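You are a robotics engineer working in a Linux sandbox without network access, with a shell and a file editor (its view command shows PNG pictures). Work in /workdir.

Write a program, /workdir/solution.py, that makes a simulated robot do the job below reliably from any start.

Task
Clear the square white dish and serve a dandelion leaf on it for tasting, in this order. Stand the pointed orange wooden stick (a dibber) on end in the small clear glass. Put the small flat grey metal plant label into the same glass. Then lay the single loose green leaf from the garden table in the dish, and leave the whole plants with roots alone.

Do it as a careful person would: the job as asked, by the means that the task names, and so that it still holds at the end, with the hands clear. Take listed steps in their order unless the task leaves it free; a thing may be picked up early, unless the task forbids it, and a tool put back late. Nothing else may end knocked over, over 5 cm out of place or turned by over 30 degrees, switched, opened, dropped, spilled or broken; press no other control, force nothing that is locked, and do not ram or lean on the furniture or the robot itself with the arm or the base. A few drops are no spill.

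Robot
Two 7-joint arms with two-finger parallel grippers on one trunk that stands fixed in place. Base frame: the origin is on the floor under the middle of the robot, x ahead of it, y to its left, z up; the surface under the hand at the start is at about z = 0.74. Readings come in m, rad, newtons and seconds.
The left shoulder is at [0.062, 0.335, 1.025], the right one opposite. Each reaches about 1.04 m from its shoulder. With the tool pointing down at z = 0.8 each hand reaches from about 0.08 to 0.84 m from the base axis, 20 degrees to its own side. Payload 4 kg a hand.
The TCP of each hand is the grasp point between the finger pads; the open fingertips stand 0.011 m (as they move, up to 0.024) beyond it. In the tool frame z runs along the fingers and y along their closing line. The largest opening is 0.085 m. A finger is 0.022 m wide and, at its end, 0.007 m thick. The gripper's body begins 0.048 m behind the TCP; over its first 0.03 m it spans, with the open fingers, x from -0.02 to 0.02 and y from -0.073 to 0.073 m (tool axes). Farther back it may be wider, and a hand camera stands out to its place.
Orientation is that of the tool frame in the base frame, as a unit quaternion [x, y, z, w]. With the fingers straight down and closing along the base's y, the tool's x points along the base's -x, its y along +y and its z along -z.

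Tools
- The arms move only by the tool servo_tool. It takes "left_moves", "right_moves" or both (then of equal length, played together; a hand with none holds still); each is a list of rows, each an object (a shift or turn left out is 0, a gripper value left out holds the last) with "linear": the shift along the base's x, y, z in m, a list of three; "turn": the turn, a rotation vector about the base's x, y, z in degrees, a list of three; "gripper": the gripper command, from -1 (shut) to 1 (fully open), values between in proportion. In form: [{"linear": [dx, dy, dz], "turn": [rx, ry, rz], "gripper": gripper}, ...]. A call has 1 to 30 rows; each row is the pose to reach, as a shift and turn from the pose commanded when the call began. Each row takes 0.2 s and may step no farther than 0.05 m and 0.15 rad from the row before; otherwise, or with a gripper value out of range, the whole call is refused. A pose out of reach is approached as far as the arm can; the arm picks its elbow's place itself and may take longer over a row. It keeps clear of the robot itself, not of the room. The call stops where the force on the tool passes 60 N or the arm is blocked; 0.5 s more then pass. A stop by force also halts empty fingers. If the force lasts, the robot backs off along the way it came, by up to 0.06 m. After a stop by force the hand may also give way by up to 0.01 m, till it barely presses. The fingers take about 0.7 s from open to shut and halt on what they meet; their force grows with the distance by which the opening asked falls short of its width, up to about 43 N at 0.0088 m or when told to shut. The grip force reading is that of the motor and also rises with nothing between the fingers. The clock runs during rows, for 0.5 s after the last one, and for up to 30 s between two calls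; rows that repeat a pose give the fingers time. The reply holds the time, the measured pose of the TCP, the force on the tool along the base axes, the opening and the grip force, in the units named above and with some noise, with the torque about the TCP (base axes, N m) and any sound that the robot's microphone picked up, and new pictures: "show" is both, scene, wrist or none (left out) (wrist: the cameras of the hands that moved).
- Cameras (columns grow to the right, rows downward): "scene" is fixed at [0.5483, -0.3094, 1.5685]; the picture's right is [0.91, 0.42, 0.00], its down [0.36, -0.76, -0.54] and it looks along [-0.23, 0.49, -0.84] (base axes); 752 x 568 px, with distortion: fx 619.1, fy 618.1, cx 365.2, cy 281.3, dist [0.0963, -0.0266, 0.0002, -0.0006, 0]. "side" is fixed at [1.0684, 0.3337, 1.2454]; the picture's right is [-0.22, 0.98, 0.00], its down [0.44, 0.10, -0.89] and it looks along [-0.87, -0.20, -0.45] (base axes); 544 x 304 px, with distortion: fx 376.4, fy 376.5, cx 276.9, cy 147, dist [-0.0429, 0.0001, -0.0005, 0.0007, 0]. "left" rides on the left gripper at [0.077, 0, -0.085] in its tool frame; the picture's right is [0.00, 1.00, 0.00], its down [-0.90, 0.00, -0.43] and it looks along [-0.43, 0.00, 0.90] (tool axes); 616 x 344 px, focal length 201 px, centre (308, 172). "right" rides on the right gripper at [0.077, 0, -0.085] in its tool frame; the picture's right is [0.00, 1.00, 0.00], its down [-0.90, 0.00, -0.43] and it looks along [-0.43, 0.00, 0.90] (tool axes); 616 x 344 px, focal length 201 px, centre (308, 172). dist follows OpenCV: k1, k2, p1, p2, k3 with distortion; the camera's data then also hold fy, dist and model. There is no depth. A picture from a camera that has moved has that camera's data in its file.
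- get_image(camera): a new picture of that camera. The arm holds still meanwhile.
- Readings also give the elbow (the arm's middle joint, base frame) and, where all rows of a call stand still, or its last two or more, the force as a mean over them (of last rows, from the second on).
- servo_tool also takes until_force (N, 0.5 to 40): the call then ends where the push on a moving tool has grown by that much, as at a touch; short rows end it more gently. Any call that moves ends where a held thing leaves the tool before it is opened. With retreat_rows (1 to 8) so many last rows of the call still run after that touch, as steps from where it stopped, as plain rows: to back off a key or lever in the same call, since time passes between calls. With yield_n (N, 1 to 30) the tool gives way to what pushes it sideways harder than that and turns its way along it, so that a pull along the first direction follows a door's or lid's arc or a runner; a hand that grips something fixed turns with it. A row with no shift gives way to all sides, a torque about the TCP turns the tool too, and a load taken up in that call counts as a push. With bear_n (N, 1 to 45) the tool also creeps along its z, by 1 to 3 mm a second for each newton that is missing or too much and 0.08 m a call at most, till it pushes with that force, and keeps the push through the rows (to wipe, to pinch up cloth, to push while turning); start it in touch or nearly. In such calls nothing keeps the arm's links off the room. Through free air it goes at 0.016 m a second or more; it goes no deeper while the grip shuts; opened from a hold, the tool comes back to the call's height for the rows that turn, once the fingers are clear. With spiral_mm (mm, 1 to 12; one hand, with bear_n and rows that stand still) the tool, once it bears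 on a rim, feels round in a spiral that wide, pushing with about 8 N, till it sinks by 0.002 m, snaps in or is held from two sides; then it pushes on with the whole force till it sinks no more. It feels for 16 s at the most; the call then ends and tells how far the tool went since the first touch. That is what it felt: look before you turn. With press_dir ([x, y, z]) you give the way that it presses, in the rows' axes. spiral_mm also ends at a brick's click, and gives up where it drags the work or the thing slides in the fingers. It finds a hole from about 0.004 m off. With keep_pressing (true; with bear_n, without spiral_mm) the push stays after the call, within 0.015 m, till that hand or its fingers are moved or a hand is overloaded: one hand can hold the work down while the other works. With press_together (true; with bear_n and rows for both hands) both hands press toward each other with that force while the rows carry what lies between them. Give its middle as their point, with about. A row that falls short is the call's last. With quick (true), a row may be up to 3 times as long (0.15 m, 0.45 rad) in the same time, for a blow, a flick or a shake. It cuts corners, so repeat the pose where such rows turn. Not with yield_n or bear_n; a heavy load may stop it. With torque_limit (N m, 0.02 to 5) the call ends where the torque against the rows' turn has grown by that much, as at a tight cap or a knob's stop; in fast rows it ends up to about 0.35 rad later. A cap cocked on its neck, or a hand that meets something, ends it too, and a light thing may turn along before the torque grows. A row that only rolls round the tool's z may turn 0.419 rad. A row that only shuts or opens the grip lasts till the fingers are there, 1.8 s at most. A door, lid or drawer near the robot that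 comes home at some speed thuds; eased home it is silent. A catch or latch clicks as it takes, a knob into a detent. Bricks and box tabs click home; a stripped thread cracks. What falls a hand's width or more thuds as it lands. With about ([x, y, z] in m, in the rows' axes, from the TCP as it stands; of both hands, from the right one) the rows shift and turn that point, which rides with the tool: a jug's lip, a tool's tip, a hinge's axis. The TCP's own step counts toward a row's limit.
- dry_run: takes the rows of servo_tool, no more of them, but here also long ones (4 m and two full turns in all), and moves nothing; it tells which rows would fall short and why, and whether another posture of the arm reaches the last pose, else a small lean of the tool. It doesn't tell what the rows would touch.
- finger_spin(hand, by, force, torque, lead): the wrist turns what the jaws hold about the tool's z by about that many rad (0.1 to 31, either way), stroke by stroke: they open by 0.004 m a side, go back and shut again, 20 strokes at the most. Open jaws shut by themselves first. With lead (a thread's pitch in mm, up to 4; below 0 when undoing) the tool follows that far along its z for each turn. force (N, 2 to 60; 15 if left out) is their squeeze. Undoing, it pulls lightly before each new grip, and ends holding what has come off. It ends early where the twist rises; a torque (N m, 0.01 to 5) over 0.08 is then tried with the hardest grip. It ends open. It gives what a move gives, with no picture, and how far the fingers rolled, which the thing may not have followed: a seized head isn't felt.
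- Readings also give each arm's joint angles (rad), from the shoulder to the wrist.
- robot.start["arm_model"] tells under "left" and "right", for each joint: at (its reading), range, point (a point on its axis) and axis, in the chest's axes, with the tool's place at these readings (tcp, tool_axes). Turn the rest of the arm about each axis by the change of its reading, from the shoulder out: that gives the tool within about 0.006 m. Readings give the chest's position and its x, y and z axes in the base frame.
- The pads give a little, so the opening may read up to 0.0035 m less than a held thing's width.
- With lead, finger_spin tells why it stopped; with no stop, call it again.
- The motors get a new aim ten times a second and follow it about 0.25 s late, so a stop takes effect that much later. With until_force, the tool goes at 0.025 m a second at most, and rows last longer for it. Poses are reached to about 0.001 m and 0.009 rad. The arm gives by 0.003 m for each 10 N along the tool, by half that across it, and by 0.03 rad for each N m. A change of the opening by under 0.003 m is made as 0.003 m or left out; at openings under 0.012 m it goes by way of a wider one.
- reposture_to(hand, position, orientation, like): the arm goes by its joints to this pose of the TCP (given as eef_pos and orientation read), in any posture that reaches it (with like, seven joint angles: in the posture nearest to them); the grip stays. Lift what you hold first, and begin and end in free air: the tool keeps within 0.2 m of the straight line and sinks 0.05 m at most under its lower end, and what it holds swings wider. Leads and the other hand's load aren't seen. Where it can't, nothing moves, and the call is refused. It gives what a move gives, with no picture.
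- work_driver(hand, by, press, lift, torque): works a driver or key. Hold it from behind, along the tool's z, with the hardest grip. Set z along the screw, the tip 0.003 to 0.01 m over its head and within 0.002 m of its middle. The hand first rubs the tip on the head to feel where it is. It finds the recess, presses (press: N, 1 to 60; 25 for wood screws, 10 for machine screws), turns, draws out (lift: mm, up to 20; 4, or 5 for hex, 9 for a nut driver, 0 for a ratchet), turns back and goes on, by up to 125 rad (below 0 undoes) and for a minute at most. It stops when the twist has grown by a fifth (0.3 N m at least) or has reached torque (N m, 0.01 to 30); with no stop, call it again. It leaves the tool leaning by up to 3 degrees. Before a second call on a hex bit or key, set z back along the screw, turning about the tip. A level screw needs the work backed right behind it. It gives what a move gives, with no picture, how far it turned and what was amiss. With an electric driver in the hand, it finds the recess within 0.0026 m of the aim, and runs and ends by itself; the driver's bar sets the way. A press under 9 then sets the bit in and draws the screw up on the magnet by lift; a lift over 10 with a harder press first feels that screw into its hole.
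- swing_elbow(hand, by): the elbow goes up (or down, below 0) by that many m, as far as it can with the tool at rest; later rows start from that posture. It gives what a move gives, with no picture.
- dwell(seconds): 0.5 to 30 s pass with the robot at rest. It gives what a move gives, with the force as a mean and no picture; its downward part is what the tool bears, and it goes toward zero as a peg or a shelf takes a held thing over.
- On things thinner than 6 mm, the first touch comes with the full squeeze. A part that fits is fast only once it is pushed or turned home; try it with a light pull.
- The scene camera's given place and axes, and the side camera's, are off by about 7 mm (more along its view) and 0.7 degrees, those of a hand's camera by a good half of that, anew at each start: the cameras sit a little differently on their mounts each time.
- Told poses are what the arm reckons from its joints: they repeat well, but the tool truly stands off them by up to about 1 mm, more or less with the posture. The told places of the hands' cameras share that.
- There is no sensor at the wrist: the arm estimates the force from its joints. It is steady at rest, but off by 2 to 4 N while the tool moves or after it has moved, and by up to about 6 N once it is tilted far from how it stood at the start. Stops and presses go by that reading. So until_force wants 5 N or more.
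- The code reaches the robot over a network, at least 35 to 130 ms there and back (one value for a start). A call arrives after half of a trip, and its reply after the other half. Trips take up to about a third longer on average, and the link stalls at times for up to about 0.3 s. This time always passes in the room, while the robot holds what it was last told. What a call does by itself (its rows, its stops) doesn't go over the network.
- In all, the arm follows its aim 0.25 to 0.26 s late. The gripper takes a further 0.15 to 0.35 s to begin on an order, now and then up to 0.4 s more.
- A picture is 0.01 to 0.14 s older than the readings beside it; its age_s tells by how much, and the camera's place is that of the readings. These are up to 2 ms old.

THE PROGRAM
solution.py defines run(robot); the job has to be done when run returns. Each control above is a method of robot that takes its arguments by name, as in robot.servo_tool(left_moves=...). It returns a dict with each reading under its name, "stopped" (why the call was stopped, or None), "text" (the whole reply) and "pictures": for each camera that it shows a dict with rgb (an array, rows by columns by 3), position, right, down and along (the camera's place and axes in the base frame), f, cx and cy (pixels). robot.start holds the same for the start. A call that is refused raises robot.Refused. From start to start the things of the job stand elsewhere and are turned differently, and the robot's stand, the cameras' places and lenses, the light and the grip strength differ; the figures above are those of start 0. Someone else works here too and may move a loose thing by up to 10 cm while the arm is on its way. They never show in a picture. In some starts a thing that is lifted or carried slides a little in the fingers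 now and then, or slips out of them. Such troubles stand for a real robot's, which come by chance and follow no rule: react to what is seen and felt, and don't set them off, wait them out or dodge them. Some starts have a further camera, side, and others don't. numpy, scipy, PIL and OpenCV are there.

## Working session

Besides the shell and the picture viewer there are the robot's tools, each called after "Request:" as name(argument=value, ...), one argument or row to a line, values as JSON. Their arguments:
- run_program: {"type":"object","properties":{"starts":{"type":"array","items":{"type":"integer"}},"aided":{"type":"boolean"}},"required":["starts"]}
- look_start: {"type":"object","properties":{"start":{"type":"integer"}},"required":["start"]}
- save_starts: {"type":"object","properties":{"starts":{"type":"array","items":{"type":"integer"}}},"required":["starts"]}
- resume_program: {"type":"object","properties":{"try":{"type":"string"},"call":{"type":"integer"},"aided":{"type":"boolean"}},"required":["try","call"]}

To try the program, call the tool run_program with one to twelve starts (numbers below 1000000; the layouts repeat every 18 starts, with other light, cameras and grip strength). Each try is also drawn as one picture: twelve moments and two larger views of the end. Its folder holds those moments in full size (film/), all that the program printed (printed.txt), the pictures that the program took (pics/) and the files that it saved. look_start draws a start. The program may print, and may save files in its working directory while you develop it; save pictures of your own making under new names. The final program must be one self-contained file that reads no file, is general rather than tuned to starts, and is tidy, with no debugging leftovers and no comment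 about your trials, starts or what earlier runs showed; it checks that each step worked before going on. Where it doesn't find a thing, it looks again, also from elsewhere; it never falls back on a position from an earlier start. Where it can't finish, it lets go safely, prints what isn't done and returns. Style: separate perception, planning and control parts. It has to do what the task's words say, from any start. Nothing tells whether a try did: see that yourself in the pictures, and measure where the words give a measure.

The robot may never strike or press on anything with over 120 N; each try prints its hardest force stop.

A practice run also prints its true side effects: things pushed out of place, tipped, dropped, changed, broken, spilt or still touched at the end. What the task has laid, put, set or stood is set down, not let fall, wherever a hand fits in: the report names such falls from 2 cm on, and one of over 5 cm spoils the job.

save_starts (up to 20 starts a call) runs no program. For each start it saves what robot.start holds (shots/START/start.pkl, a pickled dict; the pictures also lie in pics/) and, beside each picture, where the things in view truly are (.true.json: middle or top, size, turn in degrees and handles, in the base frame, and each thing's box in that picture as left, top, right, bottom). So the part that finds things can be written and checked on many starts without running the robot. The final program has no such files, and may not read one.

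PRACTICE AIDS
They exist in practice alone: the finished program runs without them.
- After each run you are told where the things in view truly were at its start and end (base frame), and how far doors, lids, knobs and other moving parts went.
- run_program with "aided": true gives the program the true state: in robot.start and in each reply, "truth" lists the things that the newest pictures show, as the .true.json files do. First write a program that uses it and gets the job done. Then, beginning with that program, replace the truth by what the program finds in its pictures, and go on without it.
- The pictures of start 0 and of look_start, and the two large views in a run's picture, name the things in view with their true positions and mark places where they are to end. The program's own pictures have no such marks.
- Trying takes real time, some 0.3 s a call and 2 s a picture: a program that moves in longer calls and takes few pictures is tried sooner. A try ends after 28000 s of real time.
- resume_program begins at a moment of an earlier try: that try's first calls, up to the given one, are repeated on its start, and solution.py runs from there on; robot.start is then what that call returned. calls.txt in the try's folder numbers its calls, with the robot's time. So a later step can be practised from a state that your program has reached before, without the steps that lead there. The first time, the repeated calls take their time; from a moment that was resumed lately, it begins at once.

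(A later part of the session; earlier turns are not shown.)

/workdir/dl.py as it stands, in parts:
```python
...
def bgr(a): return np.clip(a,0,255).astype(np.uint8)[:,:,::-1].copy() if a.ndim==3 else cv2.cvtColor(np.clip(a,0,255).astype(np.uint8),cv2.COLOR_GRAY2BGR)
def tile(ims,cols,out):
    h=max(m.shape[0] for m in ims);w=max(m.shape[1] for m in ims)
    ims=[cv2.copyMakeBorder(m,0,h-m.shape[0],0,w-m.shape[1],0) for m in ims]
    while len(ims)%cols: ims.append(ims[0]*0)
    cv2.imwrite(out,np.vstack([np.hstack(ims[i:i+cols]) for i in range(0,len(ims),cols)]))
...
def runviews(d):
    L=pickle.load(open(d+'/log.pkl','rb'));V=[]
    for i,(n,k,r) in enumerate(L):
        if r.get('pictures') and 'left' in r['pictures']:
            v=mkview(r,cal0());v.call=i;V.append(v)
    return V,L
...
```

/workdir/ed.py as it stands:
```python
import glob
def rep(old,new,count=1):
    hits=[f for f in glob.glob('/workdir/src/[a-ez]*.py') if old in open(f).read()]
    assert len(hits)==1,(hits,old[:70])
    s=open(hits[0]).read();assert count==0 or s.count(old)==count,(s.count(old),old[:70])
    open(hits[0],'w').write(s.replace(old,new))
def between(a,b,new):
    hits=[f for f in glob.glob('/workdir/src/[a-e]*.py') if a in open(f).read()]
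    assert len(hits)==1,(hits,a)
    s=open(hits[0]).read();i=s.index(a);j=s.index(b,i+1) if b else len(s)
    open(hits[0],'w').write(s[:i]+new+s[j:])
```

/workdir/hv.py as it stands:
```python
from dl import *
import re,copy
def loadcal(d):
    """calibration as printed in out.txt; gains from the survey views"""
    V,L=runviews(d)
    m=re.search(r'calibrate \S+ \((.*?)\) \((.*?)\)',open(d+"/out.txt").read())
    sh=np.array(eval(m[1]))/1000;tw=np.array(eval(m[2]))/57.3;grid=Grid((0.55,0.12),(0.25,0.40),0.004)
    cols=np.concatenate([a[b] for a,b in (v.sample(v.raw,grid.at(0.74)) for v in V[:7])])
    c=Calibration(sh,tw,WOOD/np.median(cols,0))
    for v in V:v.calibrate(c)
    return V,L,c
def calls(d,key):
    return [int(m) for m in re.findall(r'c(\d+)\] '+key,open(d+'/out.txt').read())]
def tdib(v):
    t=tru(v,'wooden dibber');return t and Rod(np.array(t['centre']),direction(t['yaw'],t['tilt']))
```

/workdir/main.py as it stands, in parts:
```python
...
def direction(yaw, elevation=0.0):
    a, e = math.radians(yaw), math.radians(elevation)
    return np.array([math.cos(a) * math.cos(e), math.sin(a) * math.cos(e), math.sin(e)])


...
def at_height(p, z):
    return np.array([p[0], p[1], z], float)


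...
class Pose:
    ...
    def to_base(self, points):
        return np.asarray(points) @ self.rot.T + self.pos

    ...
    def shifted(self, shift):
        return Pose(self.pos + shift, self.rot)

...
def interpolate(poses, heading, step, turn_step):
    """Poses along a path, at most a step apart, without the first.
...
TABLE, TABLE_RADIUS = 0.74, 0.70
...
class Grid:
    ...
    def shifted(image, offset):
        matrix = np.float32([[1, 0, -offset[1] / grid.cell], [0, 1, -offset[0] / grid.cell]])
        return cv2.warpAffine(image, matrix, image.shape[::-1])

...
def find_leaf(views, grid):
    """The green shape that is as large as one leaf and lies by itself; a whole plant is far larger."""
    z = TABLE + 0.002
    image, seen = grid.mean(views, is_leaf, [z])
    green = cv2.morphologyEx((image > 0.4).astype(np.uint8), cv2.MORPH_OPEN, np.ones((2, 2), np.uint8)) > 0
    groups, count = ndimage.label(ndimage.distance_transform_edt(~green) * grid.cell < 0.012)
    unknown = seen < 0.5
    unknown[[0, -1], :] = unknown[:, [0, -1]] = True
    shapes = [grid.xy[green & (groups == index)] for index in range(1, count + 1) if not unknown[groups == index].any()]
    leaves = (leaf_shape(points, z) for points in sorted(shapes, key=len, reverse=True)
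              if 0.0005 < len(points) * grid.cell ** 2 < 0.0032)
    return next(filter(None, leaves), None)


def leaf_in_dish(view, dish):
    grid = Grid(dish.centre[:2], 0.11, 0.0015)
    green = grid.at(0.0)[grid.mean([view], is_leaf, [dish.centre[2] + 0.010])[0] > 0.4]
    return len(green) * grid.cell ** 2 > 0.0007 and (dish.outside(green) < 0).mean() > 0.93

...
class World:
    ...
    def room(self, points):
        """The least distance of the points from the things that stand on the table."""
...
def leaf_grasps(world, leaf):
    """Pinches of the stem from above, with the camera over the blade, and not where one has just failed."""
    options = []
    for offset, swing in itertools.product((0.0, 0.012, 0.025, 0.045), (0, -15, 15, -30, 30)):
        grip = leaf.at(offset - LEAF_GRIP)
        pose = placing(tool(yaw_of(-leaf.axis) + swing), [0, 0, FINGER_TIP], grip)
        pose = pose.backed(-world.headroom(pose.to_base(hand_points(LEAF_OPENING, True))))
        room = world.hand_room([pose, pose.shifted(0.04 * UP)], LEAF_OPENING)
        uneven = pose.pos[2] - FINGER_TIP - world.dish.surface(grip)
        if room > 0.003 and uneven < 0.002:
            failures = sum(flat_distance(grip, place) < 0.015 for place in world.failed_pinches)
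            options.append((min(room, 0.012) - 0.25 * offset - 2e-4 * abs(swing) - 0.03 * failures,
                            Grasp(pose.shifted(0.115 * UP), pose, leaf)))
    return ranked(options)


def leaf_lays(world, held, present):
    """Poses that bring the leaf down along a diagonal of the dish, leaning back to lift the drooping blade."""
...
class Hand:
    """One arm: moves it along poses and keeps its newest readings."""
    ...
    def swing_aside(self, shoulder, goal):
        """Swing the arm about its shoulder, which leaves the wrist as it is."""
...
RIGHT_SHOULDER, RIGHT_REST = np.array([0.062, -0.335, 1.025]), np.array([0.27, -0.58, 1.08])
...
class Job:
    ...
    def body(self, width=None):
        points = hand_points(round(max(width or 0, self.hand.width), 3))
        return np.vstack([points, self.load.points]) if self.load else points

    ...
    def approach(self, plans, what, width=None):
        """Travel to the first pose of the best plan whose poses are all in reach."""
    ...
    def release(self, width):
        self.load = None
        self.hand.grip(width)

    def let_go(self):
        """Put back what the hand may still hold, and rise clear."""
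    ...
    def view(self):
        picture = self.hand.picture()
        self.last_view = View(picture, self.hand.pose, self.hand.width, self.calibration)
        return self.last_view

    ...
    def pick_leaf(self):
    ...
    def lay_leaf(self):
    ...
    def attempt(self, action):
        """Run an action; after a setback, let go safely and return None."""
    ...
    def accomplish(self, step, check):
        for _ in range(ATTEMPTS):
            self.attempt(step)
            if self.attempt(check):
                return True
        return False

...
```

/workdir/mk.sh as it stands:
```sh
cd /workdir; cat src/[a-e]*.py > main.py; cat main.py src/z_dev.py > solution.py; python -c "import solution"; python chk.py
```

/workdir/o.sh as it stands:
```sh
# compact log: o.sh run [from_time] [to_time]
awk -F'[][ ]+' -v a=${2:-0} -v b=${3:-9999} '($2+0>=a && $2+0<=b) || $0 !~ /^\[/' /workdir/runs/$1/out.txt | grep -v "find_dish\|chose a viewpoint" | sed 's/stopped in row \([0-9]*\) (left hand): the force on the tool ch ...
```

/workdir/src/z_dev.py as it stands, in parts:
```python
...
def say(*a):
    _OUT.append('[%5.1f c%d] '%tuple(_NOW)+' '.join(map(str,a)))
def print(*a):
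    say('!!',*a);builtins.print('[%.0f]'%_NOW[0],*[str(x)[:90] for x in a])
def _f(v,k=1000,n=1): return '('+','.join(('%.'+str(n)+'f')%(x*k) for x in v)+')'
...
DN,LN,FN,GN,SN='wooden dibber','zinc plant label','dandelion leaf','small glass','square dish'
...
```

Request:
run_program(
  starts=[224,229,200],
  aided=true,
)

```text
start 224: the program ran to its end; ended at 222 s after 146 calls; force stops 0; side effects: none; picture: runs/058_start224/film.png
truly, at the start (base frame, m): wooden dibber middle [0.43, 0.162, 0.76], turned 161.0 degrees; small glass top [0.363, 0.408, 0.749], turned -8.0 degrees; zinc plant label middle [0.465, 0.171, 0.747], turned -22.0 degrees; dandelion leaf middle [0.42, -0.121, 0.741], its own corners [[0.368, -0.068, 0.741], [0.431, -0.165, 0.743], [0.464, -0.154, 0.743], [0.373, -0.064, 0.741]], 100% lying open; dish top [0.478, 0.191, 0.746], turned 71.0 degrees; twine spool middle [0.456, 0.086, 0.778], turned 90.0 degrees; twine end middle [0.502, 0.082, 0.752]; short twine middle [0.541, 0.027, 0.741]; twine coil middle [0.542, 0.114, 0.742]; square dish middle [0.477, 0.191, 0.749], turned 71.0 degrees; small glass middle [0.363, 0.408, 0.769], turned -8.0 degrees; cigarette stub middle [0.611, 0.096, 0.76], turned 98.0 degrees; cigarette stub middle [0.618, 0.086, 0.753], turned 170.0 degrees; cigarette stub middle [0.625, 0.098, 0.76], turned 78.0 degrees; cigarette stub middle [0.617, 0.108, 0.753], turned 174.0 degrees; cigarette stub middle [0.624, 0.097, 0.753], turned -174.0 degrees
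truly, at the end (base frame, m): wooden dibber middle [0.347, 0.418, 0.812], turned 150.0 degrees; small glass top [0.363, 0.408, 0.749], turned -8.0 degrees; zinc plant label middle [0.464, 0.171, 0.747], turned -22.0 degrees; dandelion leaf middle [0.459, 0.228, 0.755], its own corners [[0.507, 0.181, 0.747], [0.435, 0.266, 0.755], [0.409, 0.241, 0.759], [0.506, 0.18, 0.753]], 100% lying open; dish top [0.477, 0.191, 0.746], turned 71.0 degrees; square dish middle [0.477, 0.191, 0.749], turned 71.0 degrees; twine spool middle [0.456, 0.086, 0.778], turned 90.0 degrees; twine end middle [0.502, 0.082, 0.752]; twine coil middle [0.542, 0.114, 0.742]; cigarette stub middle [0.611, 0.096, 0.76], turned 98.0 degrees; cigarette stub middle [0.622, 0.119, 0.753], turned -178.0 degrees; cigarette stub middle [0.617, 0.108, 0.753], turned 174.0 degrees; small glass middle [0.363, 0.408, 0.769], turned -8.0 degrees; ashtray middle [0.62, 0.102, 0.753], turned 90.0 degrees; cigarette stub middle [0.625, 0.098, 0.76], turned 78.0 degrees; cigarette stub middle [0.624, 0.097, 0.753], turned -174.0 degrees

start 229: the program ran to its end; ended at 336 s after 212 calls; force stops 0; side effects: none; picture: runs/058_start229/film.png
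truly, at the start (base frame, m): wooden dibber middle [0.53, 0.162, 0.76], turned 161.0 degrees; small glass top [0.363, 0.129, 0.749], turned -83.0 degrees; zinc plant label middle [0.565, 0.171, 0.747], turned -22.0 degrees; dandelion leaf middle [0.52, -0.121, 0.741], its own corners [[0.468, -0.068, 0.741], [0.531, -0.165, 0.743], [0.564, -0.154, 0.743], [0.473, -0.064, 0.741]], 100% lying open; dish top [0.578, 0.191, 0.746], turned 71.0 degrees; square dish middle [0.577, 0.191, 0.749], turned 71.0 degrees; twine spool middle [0.556, 0.086, 0.778], turned 90.0 degrees; wooden salad bowl middle [0.765, 0.51, 0.795], turned 90.0 degrees; small glass middle [0.363, 0.129, 0.769], turned -83.0 degrees; twine end middle [0.602, 0.082, 0.752]; short twine middle [0.641, 0.027, 0.741]; twine coil middle [0.642, 0.114, 0.742]
truly, at the end (base frame, m): wooden dibber middle [0.345, 0.135, 0.812], turned 162.0 degrees; small glass top [0.363, 0.129, 0.749], turned -83.0 degrees; zinc plant label middle [0.564, 0.171, 0.747], turned -22.0 degrees; dandelion leaf middle [0.562, 0.203, 0.762], its own corners [[0.524, 0.232, 0.767], [0.563, 0.172, 0.748], [0.574, 0.172, 0.781], [0.526, 0.229, 0.762]], 68% lying open; dish top [0.577, 0.191, 0.746], turned 71.0 degrees; chopping board middle [0.764, -0.161, 0.744], turned -48.0 degrees; short twine middle [0.641, 0.027, 0.741]; twine spool middle [0.556, 0.086, 0.778], turned 90.0 degrees; twine end middle [0.602, 0.082, 0.752]; twine coil middle [0.642, 0.114, 0.742]; cigarette stub middle [0.711, 0.096, 0.76], turned 98.0 degrees; cigarette stub middle [0.718, 0.086, 0.753], turned 170.0 degrees; cigarette stub middle [0.725, 0.098, 0.76], turned 78.0 degrees; cigarette stub middle [0.724, 0.097, 0.753], turned -174.0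 degrees; ashtray middle [0.72, 0.102, 0.753], turned 90.0 degrees; small glass middle [0.363, 0.129, 0.769], turned -83.0 degrees

start 200: the program ran to its end; ended at 480 s after 312 calls; force stops 0; side effects: none; picture: runs/058_start200/film.png
truly, at the start (base frame, m): wooden dibber middle [0.48, 0.112, 0.76], turned 161.0 degrees; small glass top [0.461, 0.417, 0.749], turned 66.0 degrees; zinc plant label middle [0.515, 0.121, 0.747], turned -22.0 degrees; dandelion leaf middle [0.47, -0.171, 0.741], its own corners [[0.418, -0.118, 0.741], [0.481, -0.215, 0.743], [0.514, -0.204, 0.743], [0.423, -0.114, 0.741]], 100% lying open; dish top [0.528, 0.141, 0.746], turned 71.0 degrees; small glass middle [0.461, 0.417, 0.769], turned 66.0 degrees; twine spool middle [0.506, 0.036, 0.778], turned 90.0 degrees; wooden salad bowl middle [0.715, 0.46, 0.795], turned 90.0 degrees; twine end middle [0.552, 0.032, 0.752]; short twine middle [0.591, -0.023, 0.741]; square dish middle [0.527, 0.141, 0.749], turned 71.0 degrees; twine coil middle [0.592, 0.064, 0.742]; cigarette stub middle [0.661, 0.046, 0.76], turned 98.0 degrees; cigarette stub middle [0.675, 0.048, 0.76], turned 78.0 degrees; cigarette stub middle [0.667, 0.058, 0.753], turned 174.0 degrees; cigarette stub middle [0.674, 0.047, 0.753], turned -174.0 degrees
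truly, at the end (base frame, m): wooden dibber middle [0.447, 0.431, 0.812], turned 135.0 degrees; small glass top [0.461, 0.417, 0.749], turned 66.0 degrees; zinc plant label middle [0.511, 0.122, 0.747], turned -22.0 degrees; dandelion leaf middle [0.502, 0.225, 0.758], its own corners [[0.53, 0.268, 0.74], [0.487, 0.213, 0.787], [0.492, 0.186, 0.766], [0.525, 0.271, 0.743]], 68% lying open; dish top [0.53, 0.142, 0.746], turned 71.0 degrees; square dish middle [0.53, 0.142, 0.749], turned 71.0 degrees; twine coil middle [0.592, 0.064, 0.742]; twine spool middle [0.506, 0.036, 0.778], turned 90.0 degrees; twine end middle [0.552, 0.032, 0.752]; cigarette stub middle [0.672, 0.069, 0.753], turned -178.0 degrees; cigarette stub middle [0.667, 0.058, 0.753], turned 174.0 degrees; cigarette stub middle [0.661, 0.046, 0.76], turned 98.0 degrees; cigarette stub middle [0.675, 0.048, 0.76], turned 78.0 degrees; ashtray middle [0.67, 0.052, 0.753], turned 90.0 degrees; cigarette stub middle [0.674, 0.047, 0.753], turned -174.0 degrees; cigarette stub middle [0.668, 0.036, 0.753], turned 170.0 degrees
```

```bash
cd /workdir && for d in runs/058_*; do echo == $d; cut -c1-330 $d/trials.txt; done
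```

```text
== runs/058_start200
102 start ok laid (-0,1,10)
170 moved(385,-129,106) ok laid (-2,18,11)
246 moved(471,-218,52) ok laid (-0,25,18)
316 rim(486,206,64) FAILED <the leaf is no longer where it was> <the leaf is no longer where it was> <the leaf is no longer where it was> <the leaf is no longer where it was> <the leaf is no longer where it was> <the leaf is no longer where it was> (-24,84,18)
== runs/058_start224
102 start ok laid (-5,-0,10)
170 rim(479,250,286) FAILED <there is no clear way to the leaf> <there is no clear way to the leaf> <there is no clear way to the leaf> <there is no clear way to the leaf> <there is no clear way to the leaf> <there is no clear way to the leaf> (-19,37,15)
== runs/058_start229
100 start ok laid (-11,2,10)
166 rim(586,255,239) ok laid (-7,-5,16)
238 board(598,-120,63) FAILED <the fingers meet something above the ground> laid <the leaf is nowhere to be seen> (-16,11,22)
```

```bash
cd /workdir; cat > t29.py <<'EOF'
from hv import *
ims=[]
for d,n in (('runs/058_start224',3),('runs/058_start229',9),('runs/058_start200',12)):
    V,L=runviews(d);cs=calls(d,'(?:find_leaf|leaf_in_dish)')
    print(d,cs)
    for c in {'runs/058_start224':cs[2:7],'runs/058_start229':cs[7:17],'runs/058_start200':cs[7:17]}[d]:
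        v=next(v for v in V if v.call==c);m=bgr(v.raw[0:260,150:470]);cv2.putText(m,d[-3:]+' c%d'%c,(2,14),0,0.5,(0,0,255),2);ims.append(m)
tile(ims,5,'m.png')
EOF
python t29.py; sh o.sh 058_start224 150 185 | cut -c1-150
```

```text
runs/058_start224 [20, 56, 59, 76, 79, 82, 101, 109, 117, 125, 133, 141]
runs/058_start229 [20, 56, 59, 76, 79, 82, 100, 103, 122, 125, 128, 145, 149, 161, 165, 183, 186, 189, 192, 195, 198, 201, 204, 207, 210]
runs/058_start200 [20, 56, 59, 76, 79, 82, 99, 102, 105, 122, 125, 128, 147, 150, 167, 170, 173, 176, 193, 196, 208, 212, 220, 223, 235, 239, 249, 257, 260, 268, 271, 279, 282, 290, 293, 303, 307]
[150.6 c86]    servo (462.1,223.2,769.1) w 0.03 gf 0.1 F [-4.0, -0.1, -1.6] TOUCH
[153.7 c88]    servo (462.4,222.2,769.9) w 0.0016 gf 14.7 F [-1.8, -0.1, 1.8] 
[155.6 c90] === put rim(479,250,286)
[162.6 c93] chose put (493.4,198.6,786.3) h286 z(-0.10,0.36,-0.93) room 24.6
[166.1 c95]    servo (493.1,197.6,786.4) w 0.0016 gf 20.1 F [-2.4, 1.2, -2.8] 
[167.9 c96]    servo (493.0,197.7,786.4) w 0.0196 gf 0.1 F [-2.5, 1.2, -2.9] 
[176.4 c101] find_leaf (440.6,244.9,742.0) yaw 154.0 el 0.0 | T (459,228,755)   0.762
[176.4 c101] leaf_grasps 0
[176.4 c101] !! there is no clear way to the leaf
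[177.8 c102]    servo (444.9,269.2,892.6) w 0.0848 gf 0.1 F [-0.1, 0.5, -2.9] 
[184.4 c109] find_leaf (443.1,245.2,742.0) yaw 154.5 el 0.0 | T (459,228,755)   0.762
[184.4 c109] leaf_grasps 0
[184.4 c109] !! there is no clear way to the leaf
```

View /workdir/m.png

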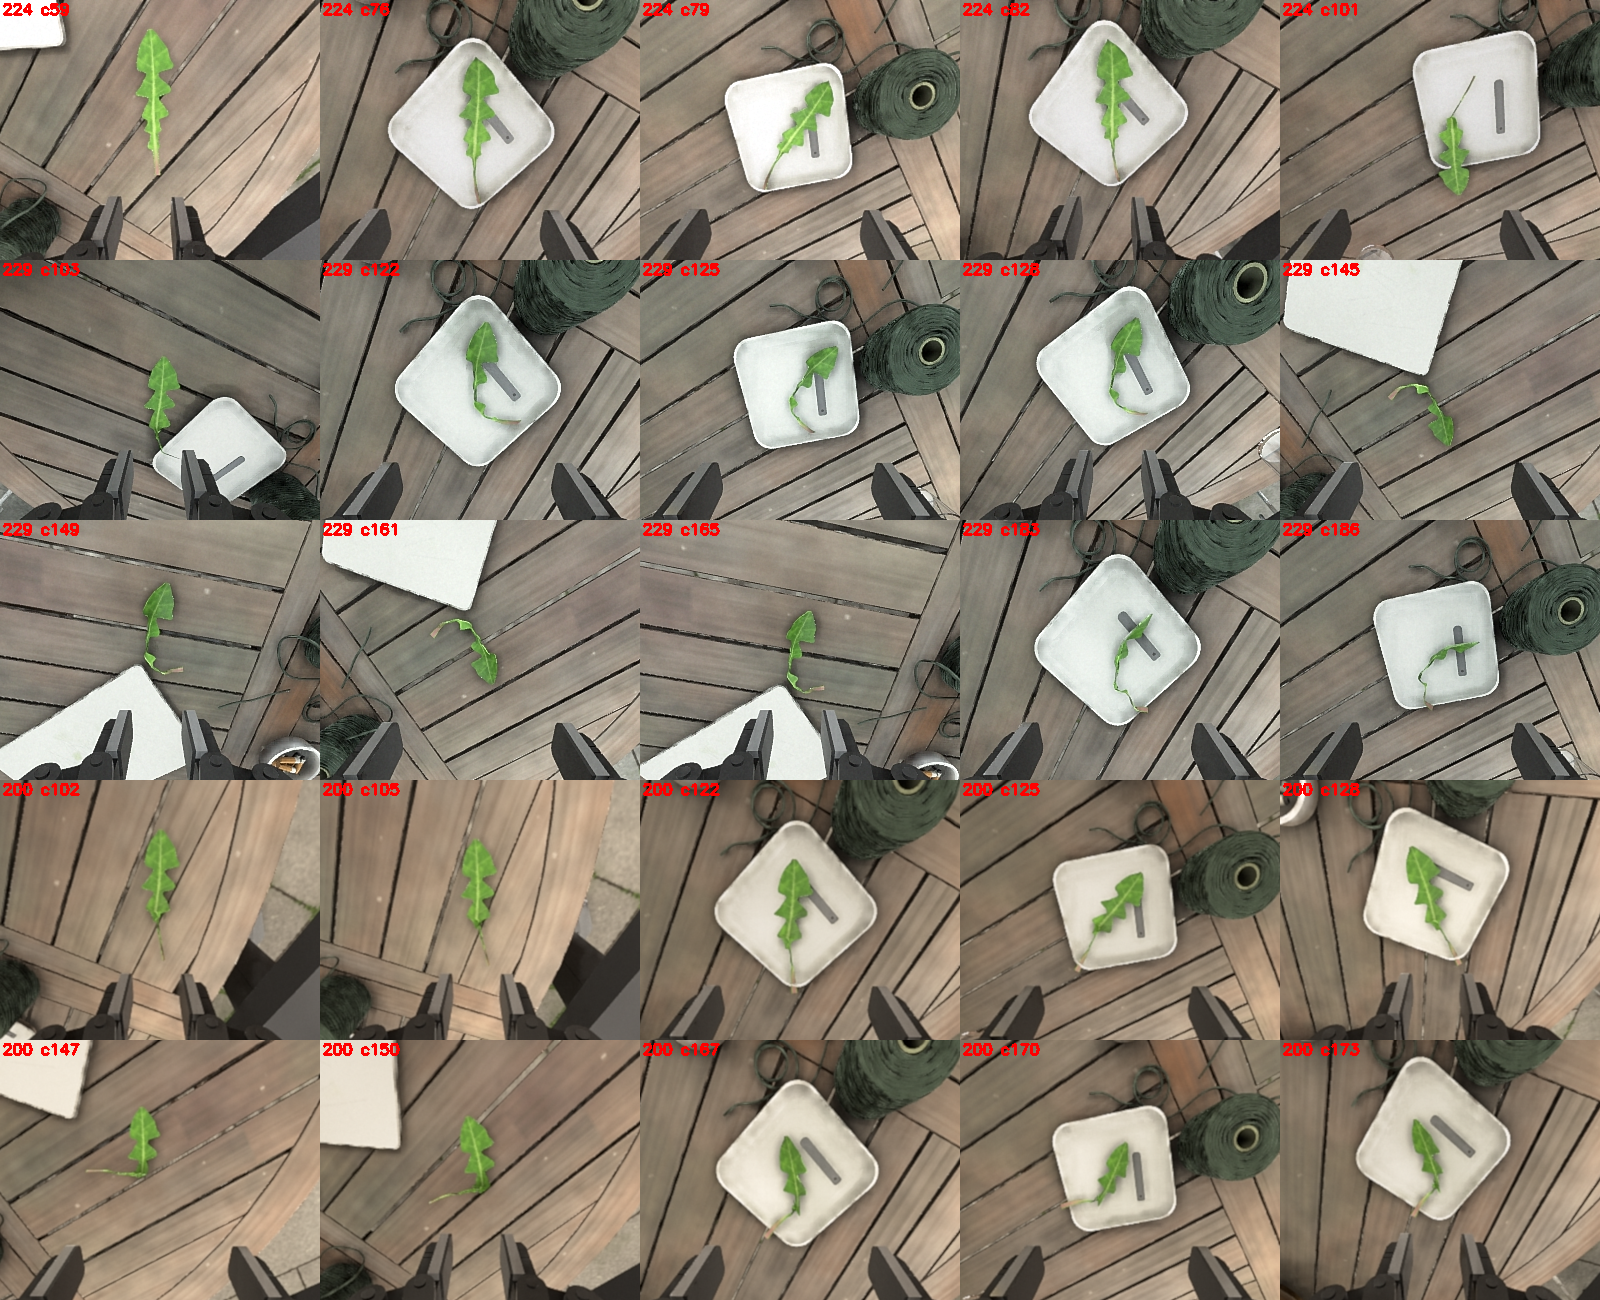

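```bash
cd /workdir && cat > e1.py <<'EOF'
from ed import *
rep("itertools.product((0.0, 0.012, 0.025, 0.045), (0, -15, 15, -30, 30)):","itertools.product((0.0, -0.014, 0.012, 0.025, 0.045), (0, -15, 15, -30, 30, -50, 50)):")
rep("- 0.25 * offset - 2e-4 * abs(swing)","- 0.25 * abs(offset) - 2e-4 * abs(swing)")
rep("len(green) * grid.cell ** 2 > 0.0007","len(green) * grid.cell ** 2 > 0.0003")
rep("if 0.0005 < len(points) * grid.cell ** 2 < 0.0032","if 0.0004 < len(points) * grid.cell ** 2 < 0.0032")
EOF
python e1.py && sh mk.sh && cat > xl2.py <<'EOF'
def run(robot):
    import random
    job=Job(robot);hand=job.hand;out=open('trials.txt','w');rnd=random.Random(int(robot.start['pictures']['left']['rgb'].sum()))
    Hand(robot, "right").swing_aside(RIGHT_SHOULDER, RIGHT_REST)
    job.accomplish(job.survey, lambda: job.world.glass)
    job.accomplish(job.stand_dibber,job.dibber_is_in)
    w=job.world;dish=w.dish
    for trial in range(2):
        held=job.pick_leaf();over=leaf_lays(w,held,hand.heading)[0][0]
        path=interpolate([hand.pose,over],hand.heading,0.01,5);t=rnd.choice([0.05,rnd.random(),rnd.uniform(0.8,1)]);p=path[int(t*(len(path)-1))]
        if trial:p=p.shifted(rnd.uniform(0.02,0.05)*direction(rnd.uniform(60,250)))
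        p=Pose(at_height(p.pos,max(p.pos[2],TABLE+(0.14 if w.room(p.to_base(job.body()))<0.02 else 0.1))),p.rot)
        job.approach([[p]],'drop');job.release(0.012);job.view();T=_T.get(FN);where='t=%.2f %s'%(t,T and _f(np.array(T['centre'])-dish.centre,n=0))
        o=[];ok=False;t0=hand.reply['time'];say('=== dropped')
        for _ in range(6):
            try:job.lay_leaf();o.append('laid')
            except Setback as s:
                o.append('slip' if 'left the tool' in str(s) else '<'+str(s)[:50]+'>');say('!!',s);job.let_go()
                if 'nowhere' in str(s):break
            ok=job.attempt(job.leaf_is_in)
            if ok:break
        T=_T.get(FN)
        builtins.print('%.0f'%t0,where,'ok' if ok else 'FAILED',*o,T and _f(np.array(T['centre'])-dish.centre,n=0),file=out,flush=True)
        break
EOF
cat main.py xl2.py src/z_dev.py > solution.py; python -c "import solution"
```

```text
unused: [] []
long: []
```

Request:
run_program(
  starts=[200,201,206,211,223,224,227,229],
  aided=true,
)

```text
start 200: the program ran to its end; ended at 164 s after 96 calls; force stops 0; side effects: none; picture: runs/059_start200/film.png
truly, at the start (base frame, m): wooden dibber middle [0.48, 0.112, 0.76], turned 161.0 degrees; small glass top [0.461, 0.417, 0.749], turned 66.0 degrees; zinc plant label middle [0.515, 0.121, 0.747], turned -22.0 degrees; dandelion leaf middle [0.47, -0.171, 0.741], its own corners [[0.418, -0.118, 0.741], [0.481, -0.215, 0.743], [0.514, -0.204, 0.743], [0.423, -0.114, 0.741]], 100% lying open; dish top [0.528, 0.141, 0.746], turned 71.0 degrees; small glass middle [0.461, 0.417, 0.769], turned 66.0 degrees; twine spool middle [0.506, 0.036, 0.778], turned 90.0 degrees; wooden salad bowl middle [0.715, 0.46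, 0.795], turned 90.0 degrees; twine end middle [0.552, 0.032, 0.752]; short twine middle [0.591, -0.023, 0.741]; square dish middle [0.527, 0.141, 0.749], turned 71.0 degrees; twine coil middle [0.592, 0.064, 0.742]; cigarette stub middle [0.661, 0.046, 0.76], turned 98.0 degrees; cigarette stub middle [0.675, 0.048, 0.76], turned 78.0 degrees; cigarette stub middle [0.667, 0.058, 0.753], turned 174.0 degrees; cigarette stub middle [0.674, 0.047, 0.753], turned -174.0 degrees
truly, at the end (base frame, m): wooden dibber middle [0.446, 0.431, 0.812], turned 134.0 degrees; small glass top [0.461, 0.417, 0.749], turned 66.0 degrees; zinc plant label middle [0.515, 0.121, 0.747], turned -22.0 degrees; dandelion leaf middle [0.526, 0.161, 0.756], its own corners [[0.491, 0.19, 0.789], [0.543, 0.125, 0.749], [0.571, 0.146, 0.753], [0.495, 0.186, 0.791]], 100% lying open; dish top [0.528, 0.141, 0.746], turned 71.0 degrees; square dish middle [0.527, 0.141, 0.749], turned 71.0 degrees; twine spool middle [0.506, 0.036, 0.778], turned 90.0 degrees; twine coil middle [0.592, 0.064, 0.742]; twine end middle [0.552, 0.032, 0.752]; cigarette stub middle [0.672, 0.069, 0.753], turned -178.0 degrees; cigarette stub middle [0.661, 0.046, 0.76], turned 98.0 degrees; cigarette stub middle [0.667, 0.058, 0.753], turned 174.0 degrees; ashtray middle [0.67, 0.052, 0.753], turned 90.0 degrees; cigarette stub middle [0.675, 0.048, 0.76], turned 78.0 degrees; cigarette stub middle [0.674, 0.047, 0.753], turned -174.0 degrees; short twine middle [0.591, -0.023, 0.741]

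start 201: the program ran to its end; ended at 161 s after 98 calls; force stops 0; side effects: none; picture: runs/059_start201/film.png
truly, at the start (base frame, m): wooden dibber middle [0.53, 0.112, 0.76], turned 161.0 degrees; small glass top [0.54, 0.392, 0.749], turned -116.0 degrees; zinc plant label middle [0.565, 0.121, 0.747], turned -22.0 degrees; dandelion leaf middle [0.52, -0.171, 0.741], its own corners [[0.468, -0.118, 0.741], [0.531, -0.215, 0.743], [0.564, -0.204, 0.743], [0.473, -0.114, 0.741]], 100% lying open; dish top [0.578, 0.141, 0.746], turned 71.0 degrees; small glass middle [0.54, 0.392, 0.769], turned -116.0 degrees; square dish middle [0.577, 0.141, 0.749], turned 71.0 degrees; wooden salad bowl middle [0.765, 0.46, 0.795], turned 90.0 degrees; twine spool middle [0.556, 0.036, 0.778], turned 90.0 degrees; twine coil middle [0.642, 0.064, 0.742]; twine end middle [0.602, 0.032, 0.752]; dandelion flower middle [0.838, 0.248, 0.748], turned 124.0 degrees; cigarette stub middle [0.722, 0.069, 0.753], turned -178.0 degrees
truly, at the end (base frame, m): wooden dibber middle [0.535, 0.413, 0.813], turned 102.0 degrees; small glass top [0.54, 0.393, 0.749], turned -114.0 degrees; zinc plant label middle [0.565, 0.121, 0.747], turned -22.0 degrees; dandelion leaf middle [0.572, 0.156, 0.753], its own corners [[0.541, 0.211, 0.751], [0.566, 0.117, 0.751], [0.601, 0.115, 0.754], [0.546, 0.213, 0.755]], 100% lying open; dish top [0.578, 0.141, 0.746], turned 71.0 degrees; square dish middle [0.577, 0.141, 0.749], turned 71.0 degrees; twine spool middle [0.556, 0.036, 0.778], turned 90.0 degrees; twine coil middle [0.642, 0.064, 0.742]; twine end middle [0.602, 0.032, 0.752]; cigarette stub middle [0.722, 0.069, 0.753], turned -178.0 degrees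; cigarette stub middle [0.711, 0.046, 0.76], turned 98.0 degrees; cigarette stub middle [0.717, 0.058, 0.753], turned 174.0 degrees; ashtray middle [0.72, 0.052, 0.753], turned 90.0 degrees; cigarette stub middle [0.725, 0.048, 0.76], turned 78.0 degrees; small glass middle [0.54, 0.393, 0.769], turned -114.0 degrees; cigarette stub middle [0.724, 0.047, 0.753], turned -174.0 degrees

start 206: the program ran to its end; ended at 208 s after 125 calls; force stops 0; side effects: none; picture: runs/059_start206/film.png
truly, at the start (base frame, m): wooden dibber middle [0.43, 0.162, 0.76], turned 161.0 degrees; small glass top [0.363, 0.408, 0.749], turned -8.0 degrees; zinc plant label middle [0.465, 0.171, 0.747], turned -22.0 degrees; dandelion leaf middle [0.42, -0.121, 0.741], its own corners [[0.368, -0.068, 0.741], [0.431, -0.165, 0.743], [0.464, -0.154, 0.743], [0.373, -0.064, 0.741]], 100% lying open; dish top [0.478, 0.191, 0.746], turned 71.0 degrees; small glass middle [0.363, 0.408, 0.769], turned -8.0 degrees; twine spool middle [0.456, 0.086, 0.778], turned 90.0 degrees; wooden salad bowl middle [0.665, 0.51, 0.795], turned 90.0 degrees; twine end middle [0.502, 0.082, 0.752]; short twine middle [0.541, 0.027, 0.741]; twine coil middle [0.542, 0.114, 0.742]; square dish middle [0.477, 0.191, 0.749], turned 71.0 degrees; cigarette stub middle [0.611, 0.096, 0.76], turned 98.0 degrees; cigarette stub middle [0.618, 0.086, 0.753], turned 170.0 degrees; cigarette stub middle [0.625, 0.098, 0.76], turned 78.0 degrees; cigarette stub middle [0.617, 0.108, 0.753], turned 174.0 degrees
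truly, at the end (base frame, m): wooden dibber middle [0.346, 0.418, 0.812], turned 148.0 degrees; small glass top [0.363, 0.408, 0.749], turned -8.0 degrees; zinc plant label middle [0.465, 0.171, 0.747], turned -22.0 degrees; dandelion leaf middle [0.473, 0.197, 0.752], its own corners [[0.445, 0.263, 0.751], [0.509, 0.174, 0.748], [0.489, 0.145, 0.747], [0.443, 0.26, 0.745]], 100% lying open; dish top [0.478, 0.191, 0.746], turned 71.0 degrees; square dish middle [0.478, 0.191, 0.749], turned 71.0 degrees; twine spool middle [0.456, 0.086, 0.778], turned 90.0 degrees; twine coil middle [0.542, 0.114, 0.742]; twine end middle [0.502, 0.082, 0.752]; cigarette stub middle [0.622, 0.119, 0.753], turned -178.0 degrees; cigarette stub middle [0.611, 0.096, 0.76], turned 98.0 degrees; cigarette stub middle [0.617, 0.108, 0.753], turned 174.0 degrees; small glass middle [0.363, 0.408, 0.769], turned -8.0 degrees; ashtray middle [0.62, 0.102, 0.753], turned 90.0 degrees; cigarette stub middle [0.625, 0.098, 0.76], turned 78.0 degrees; cigarette stub middle [0.624, 0.097, 0.753], turned -174.0 degrees
[72] the dibber meets something on its way into the glass

start 211: the program ran to its end; ended at 159 s after 93 calls; force stops 0; side effects: none; picture: runs/059_start211/film.png
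truly, at the start (base frame, m): wooden dibber middle [0.53, 0.162, 0.76], turned 161.0 degrees; small glass top [0.363, 0.129, 0.749], turned -83.0 degrees; zinc plant label middle [0.565, 0.171, 0.747], turned -22.0 degrees; dandelion leaf middle [0.52, -0.121, 0.741], its own corners [[0.468, -0.068, 0.741], [0.531, -0.165, 0.743], [0.564, -0.154, 0.743], [0.473, -0.064, 0.741]], 100% lying open; dish top [0.578, 0.191, 0.746], turned 71.0 degrees; twine spool middle [0.556, 0.086, 0.778], turned 90.0 degrees; small glass middle [0.363, 0.129, 0.769], turned -83.0 degrees; twine end middle [0.602, 0.082, 0.752]; short twine middle [0.641, 0.027, 0.741]; square dish middle [0.577, 0.191, 0.749], turned 71.0 degrees; twine coil middle [0.642, 0.114, 0.742]; cigarette stub middle [0.711, 0.096, 0.76], turned 98.0 degrees; cigarette stub middle [0.718, 0.086, 0.753], turned 170.0 degrees; cigarette stub middle [0.725, 0.098, 0.76], turned 78.0 degrees; cigarette stub middle [0.717, 0.108, 0.753], turned 174.0 degrees; cigarette stub middle [0.724, 0.097, 0.753], turned -174.0 degrees
truly, at the end (base frame, m): wooden dibber middle [0.344, 0.133, 0.812], turned 164.0 degrees; small glass top [0.363, 0.129, 0.749], turned -83.0 degrees; zinc plant label middle [0.565, 0.171, 0.747], turned -22.0 degrees; dandelion leaf middle [0.564, 0.202, 0.749], its own corners [[0.541, 0.266, 0.755], [0.553, 0.163, 0.748], [0.586, 0.153, 0.752], [0.537, 0.262, 0.758]], 100% lying open; dish top [0.578, 0.191, 0.746], turned 71.0 degrees; square dish middle [0.577, 0.191, 0.749], turned 71.0 degrees; twine spool middle [0.556, 0.086, 0.778], turned 90.0 degrees; twine coil middle [0.642, 0.114, 0.742]; twine end middle [0.602, 0.082, 0.752]; cigarette stub middle [0.722, 0.119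, 0.753], turned -178.0 degrees; cigarette stub middle [0.711, 0.096, 0.76], turned 98.0 degrees; cigarette stub middle [0.717, 0.108, 0.753], turned 174.0 degrees; ashtray middle [0.72, 0.102, 0.753], turned 90.0 degrees; cigarette stub middle [0.725, 0.098, 0.76], turned 78.0 degrees; cigarette stub middle [0.724, 0.097, 0.753], turned -174.0 degrees; cigarette stub middle [0.718, 0.086, 0.753], turned 170.0 degrees

start 223: the program ran to its end; ended at 160 s after 96 calls; force stops 0; side effects: none; picture: runs/059_start223/film.png
truly, at the start (base frame, m): wooden dibber middle [0.43, 0.162, 0.76], turned 161.0 degrees; small glass top [0.3, 0.101, 0.749], turned 30.0 degrees; zinc plant label middle [0.465, 0.171, 0.747], turned -22.0 degrees; dandelion leaf middle [0.42, -0.121, 0.741], its own corners [[0.368, -0.068, 0.741], [0.431, -0.165, 0.743], [0.464, -0.154, 0.743], [0.373, -0.064, 0.741]], 100% lying open; dish top [0.478, 0.191, 0.746], turned 71.0 degrees; square dish middle [0.477, 0.191, 0.749], turned 71.0 degrees; twine spool middle [0.456, 0.086, 0.778], turned 90.0 degrees; twine coil middle [0.542, 0.114, 0.742]; twine end middle [0.502, 0.082, 0.752]; small glass middle [0.3, 0.101, 0.769], turned 30.0 degrees; cigarette stub middle [0.622, 0.119, 0.753], turned -178.0 degrees; cigarette stub middle [0.611, 0.096, 0.76], turned 98.0 degrees; cigarette stub middle [0.617, 0.108, 0.753], turned 174.0 degrees; cigarette stub middle [0.625, 0.098, 0.76], turned 78.0 degrees; ashtray middle [0.62, 0.102, 0.753], turned 90.0 degrees; cigarette stub middle [0.624, 0.097, 0.753], turned -174.0 degrees
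truly, at the end (base frame, m): wooden dibber middle [0.283, 0.091, 0.811], turned -151.0 degrees; small glass top [0.3, 0.101, 0.749], turned 30.0 degrees; zinc plant label middle [0.465, 0.171, 0.747], turned -22.0 degrees; dandelion leaf middle [0.467, 0.201, 0.75], its own corners [[0.436, 0.261, 0.756], [0.455, 0.162, 0.748], [0.488, 0.152, 0.752], [0.44, 0.261, 0.761]], 100% lying open; dish top [0.478, 0.191, 0.746], turned 71.0 degrees; square dish middle [0.477, 0.191, 0.749], turned 71.0 degrees; twine spool middle [0.456, 0.086, 0.778], turned 90.0 degrees; twine coil middle [0.542, 0.114, 0.742]; twine end middle [0.502, 0.082, 0.752]; cigarette stub middle [0.622, 0.119, 0.753], turned -178.0 degrees; cigarette stub middle [0.611, 0.096, 0.76], turned 98.0 degrees; cigarette stub middle [0.617, 0.108, 0.753], turned 174.0 degrees; small glass middle [0.3, 0.101, 0.769], turned 30.0 degrees; ashtray middle [0.62, 0.102, 0.753], turned 90.0 degrees; cigarette stub middle [0.625, 0.098, 0.76], turned 78.0 degrees; cigarette stub middle [0.624, 0.097, 0.753], turned -174.0 degrees

start 224: the program ran to its end; ended at 153 s after 93 calls; force stops 0; side effects: none; picture: runs/059_start224/film.png
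truly, at the start (base frame, m): wooden dibber middle [0.43, 0.162, 0.76], turned 161.0 degrees; small glass top [0.363, 0.408, 0.749], turned -8.0 degrees; zinc plant label middle [0.465, 0.171, 0.747], turned -22.0 degrees; dandelion leaf middle [0.42, -0.121, 0.741], its own corners [[0.368, -0.068, 0.741], [0.431, -0.165, 0.743], [0.464, -0.154, 0.743], [0.373, -0.064, 0.741]], 100% lying open; dish top [0.478, 0.191, 0.746], turned 71.0 degrees; twine spool middle [0.456, 0.086, 0.778], turned 90.0 degrees; twine end middle [0.502, 0.082, 0.752]; short twine middle [0.541, 0.027, 0.741]; twine coil middle [0.542, 0.114, 0.742]; square dish middle [0.477, 0.191, 0.749], turned 71.0 degrees; small glass middle [0.363, 0.408, 0.769], turned -8.0 degrees; cigarette stub middle [0.611, 0.096, 0.76], turned 98.0 degrees; cigarette stub middle [0.618, 0.086, 0.753], turned 170.0 degrees; cigarette stub middle [0.625, 0.098, 0.76], turned 78.0 degrees; cigarette stub middle [0.617, 0.108, 0.753], turned 174.0 degrees; cigarette stub middle [0.624, 0.097, 0.753], turned -174.0 degrees
truly, at the end (base frame, m): wooden dibber middle [0.346, 0.417, 0.812], turned 146.0 degrees; small glass top [0.363, 0.408, 0.749], turned -8.0 degrees; zinc plant label middle [0.465, 0.171, 0.747], turned -22.0 degrees; dandelion leaf middle [0.477, 0.195, 0.749], its own corners [[0.441, 0.258, 0.747], [0.478, 0.151, 0.749], [0.513, 0.154, 0.751], [0.442, 0.257, 0.754]], 100% lying open; dish top [0.478, 0.191, 0.746], turned 71.0 degrees; square dish middle [0.477, 0.191, 0.749], turned 71.0 degrees; twine spool middle [0.456, 0.086, 0.778], turned 90.0 degrees; twine coil middle [0.542, 0.114, 0.742]; twine end middle [0.502, 0.082, 0.752]; cigarette stub middle [0.622, 0.119,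 0.753], turned -178.0 degrees; small glass middle [0.363, 0.408, 0.769], turned -8.0 degrees; cigarette stub middle [0.611, 0.096, 0.76], turned 98.0 degrees; cigarette stub middle [0.617, 0.108, 0.753], turned 174.0 degrees; ashtray middle [0.62, 0.102, 0.753], turned 90.0 degrees; cigarette stub middle [0.625, 0.098, 0.76], turned 78.0 degrees; cigarette stub middle [0.624, 0.097, 0.753], turned -174.0 degrees

start 227: the program ran to its end; ended at 180 s after 124 calls; force stops 0; side effects: none; picture: runs/059_start227/film.png
truly, at the start (base frame, m): wooden dibber middle [0.48, 0.112, 0.76], turned 161.0 degrees; small glass top [0.34, 0.04, 0.749], turned -42.0 degrees; zinc plant label middle [0.515, 0.121, 0.747], turned -22.0 degrees; dandelion leaf middle [0.47, -0.171, 0.741], its own corners [[0.418, -0.118, 0.741], [0.481, -0.215, 0.743], [0.514, -0.204, 0.743], [0.423, -0.114, 0.741]], 100% lying open; dish top [0.528, 0.141, 0.746], turned 71.0 degrees; twine spool middle [0.506, 0.036, 0.778], turned 90.0 degrees; small glass middle [0.34, 0.04, 0.769], turned -42.0 degrees; twine end middle [0.552, 0.032, 0.752]; short twine middle [0.591, -0.023, 0.741]; twine coil middle [0.592, 0.064, 0.742]; cigarette stub middle [0.661, 0.046, 0.76], turned 98.0 degrees; cigarette stub middle [0.668, 0.036, 0.753], turned 170.0 degrees; square dish middle [0.527, 0.141, 0.749], turned 71.0 degrees; cigarette stub middle [0.675, 0.048, 0.76], turned 78.0 degrees; cigarette stub middle [0.674, 0.047, 0.753], turned -174.0 degrees; cigarette stub middle [0.667, 0.058, 0.753], turned 174.0 degrees
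truly, at the end (base frame, m): wooden dibber middle [0.324, 0.03, 0.812], turned -151.0 degrees; small glass top [0.34, 0.04, 0.749], turned -42.0 degrees; zinc plant label middle [0.514, 0.121, 0.747], turned -22.0 degrees; dandelion leaf middle [0.514, 0.083, 0.766], its own corners [[0.469, 0.132, 0.792], [0.54, 0.049, 0.775], [0.548, 0.049, 0.741], [0.474, 0.132, 0.796]], 91% lying open; dish top [0.528, 0.141, 0.746], turned 71.0 degrees; square dish middle [0.527, 0.141, 0.749], turned 71.0 degrees; twine spool middle [0.506, 0.036, 0.778], turned 90.0 degrees; twine end middle [0.552, 0.032, 0.752]; twine coil middle [0.592, 0.064, 0.742]; small glass middle [0.34, 0.04, 0.769], turned -42.0 degrees; cigarette stub middle [0.661, 0.046, 0.76], turned 98.0 degrees; cigarette stub middle [0.672, 0.069, 0.753], turned -178.0 degrees; cigarette stub middle [0.667, 0.058, 0.753], turned 174.0 degrees; ashtray middle [0.67, 0.052, 0.753], turned 90.0 degrees; cigarette stub middle [0.675, 0.048, 0.76], turned 78.0 degrees; cigarette stub middle [0.674, 0.047, 0.753], turned -174.0 degrees

start 229: the program ran to its end; ended at 158 s after 96 calls; force stops 0; side effects: none; picture: runs/059_start229/film.png
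truly, at the start (base frame, m): wooden dibber middle [0.53, 0.162, 0.76], turned 161.0 degrees; small glass top [0.363, 0.129, 0.749], turned -83.0 degrees; zinc plant label middle [0.565, 0.171, 0.747], turned -22.0 degrees; dandelion leaf middle [0.52, -0.121, 0.741], its own corners [[0.468, -0.068, 0.741], [0.531, -0.165, 0.743], [0.564, -0.154, 0.743], [0.473, -0.064, 0.741]], 100% lying open; dish top [0.578, 0.191, 0.746], turned 71.0 degrees; square dish middle [0.577, 0.191, 0.749], turned 71.0 degrees; twine spool middle [0.556, 0.086, 0.778], turned 90.0 degrees; wooden salad bowl middle [0.765, 0.51, 0.795], turned 90.0 degrees; small glass middle [0.363, 0.129, 0.769], turned -83.0 degrees; twine end middle [0.602, 0.082, 0.752]; short twine middle [0.641, 0.027, 0.741]; twine coil middle [0.642, 0.114, 0.742]
truly, at the end (base frame, m): wooden dibber middle [0.345, 0.135, 0.812], turned 166.0 degrees; small glass top [0.363, 0.129, 0.749], turned -83.0 degrees; zinc plant label middle [0.569, 0.176, 0.741], turned -31.0 degrees; dandelion leaf middle [0.584, 0.203, 0.756], its own corners [[0.543, 0.26, 0.745], [0.623, 0.188, 0.766], [0.614, 0.158, 0.752], [0.544, 0.261, 0.752]], 100% lying open; dish top [0.577, 0.191, 0.746], turned 72.0 degrees; square dish middle [0.577, 0.191, 0.749], turned 72.0 degrees; twine spool middle [0.556, 0.086, 0.778], turned 90.0 degrees; twine coil middle [0.642, 0.114, 0.742]; twine end middle [0.602, 0.082, 0.752]; cigarette stub middle [0.722, 0.119, 0.753], turned -178.0 degrees; cigarette stub middle [0.711, 0.096, 0.76], turned 98.0 degrees; cigarette stub middle [0.717, 0.108, 0.753], turned 174.0 degrees; ashtray middle [0.72, 0.102, 0.753], turned 90.0 degrees; cigarette stub middle [0.725, 0.098, 0.76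], turned 78.0 degrees; cigarette stub middle [0.724, 0.097, 0.753], turned -174.0 degrees; cigarette stub middle [0.718, 0.086, 0.753], turned 170.0 degrees
```

```bash
cd /workdir && for d in runs/059_*; do echo -n "$d "; cut -c1-330 $d/trials.txt; done
```

```text
runs/059_start200 128 t=0.19 (-31,-223,10) ok laid (-0,19,16)
runs/059_start201 125 t=0.91 (-9,-7,15) ok laid (-6,14,13)
runs/059_start206 175 t=0.05 (-42,-268,5) ok laid (-6,5,12)
runs/059_start211 125 t=0.05 (-59,-293,3) ok laid (-13,11,9)
runs/059_start223 125 t=0.22 (-42,-239,3) ok laid (-12,10,10)
runs/059_start224 120 t=0.05 (-43,-282,4) ok laid (-1,4,9)
runs/059_start227 126 t=0.86 (-15,-58,26) FAILED <there is no clear way to the leaf> <there is no clear way to the leaf> <there is no clear way to the leaf> <there is no clear way to the leaf> <there is no clear way to the leaf> <there is no clear way to the leaf> (-15,-58,26)
runs/059_start229 122 t=0.97 (2,-19,14) ok laid (6,10,16)
```

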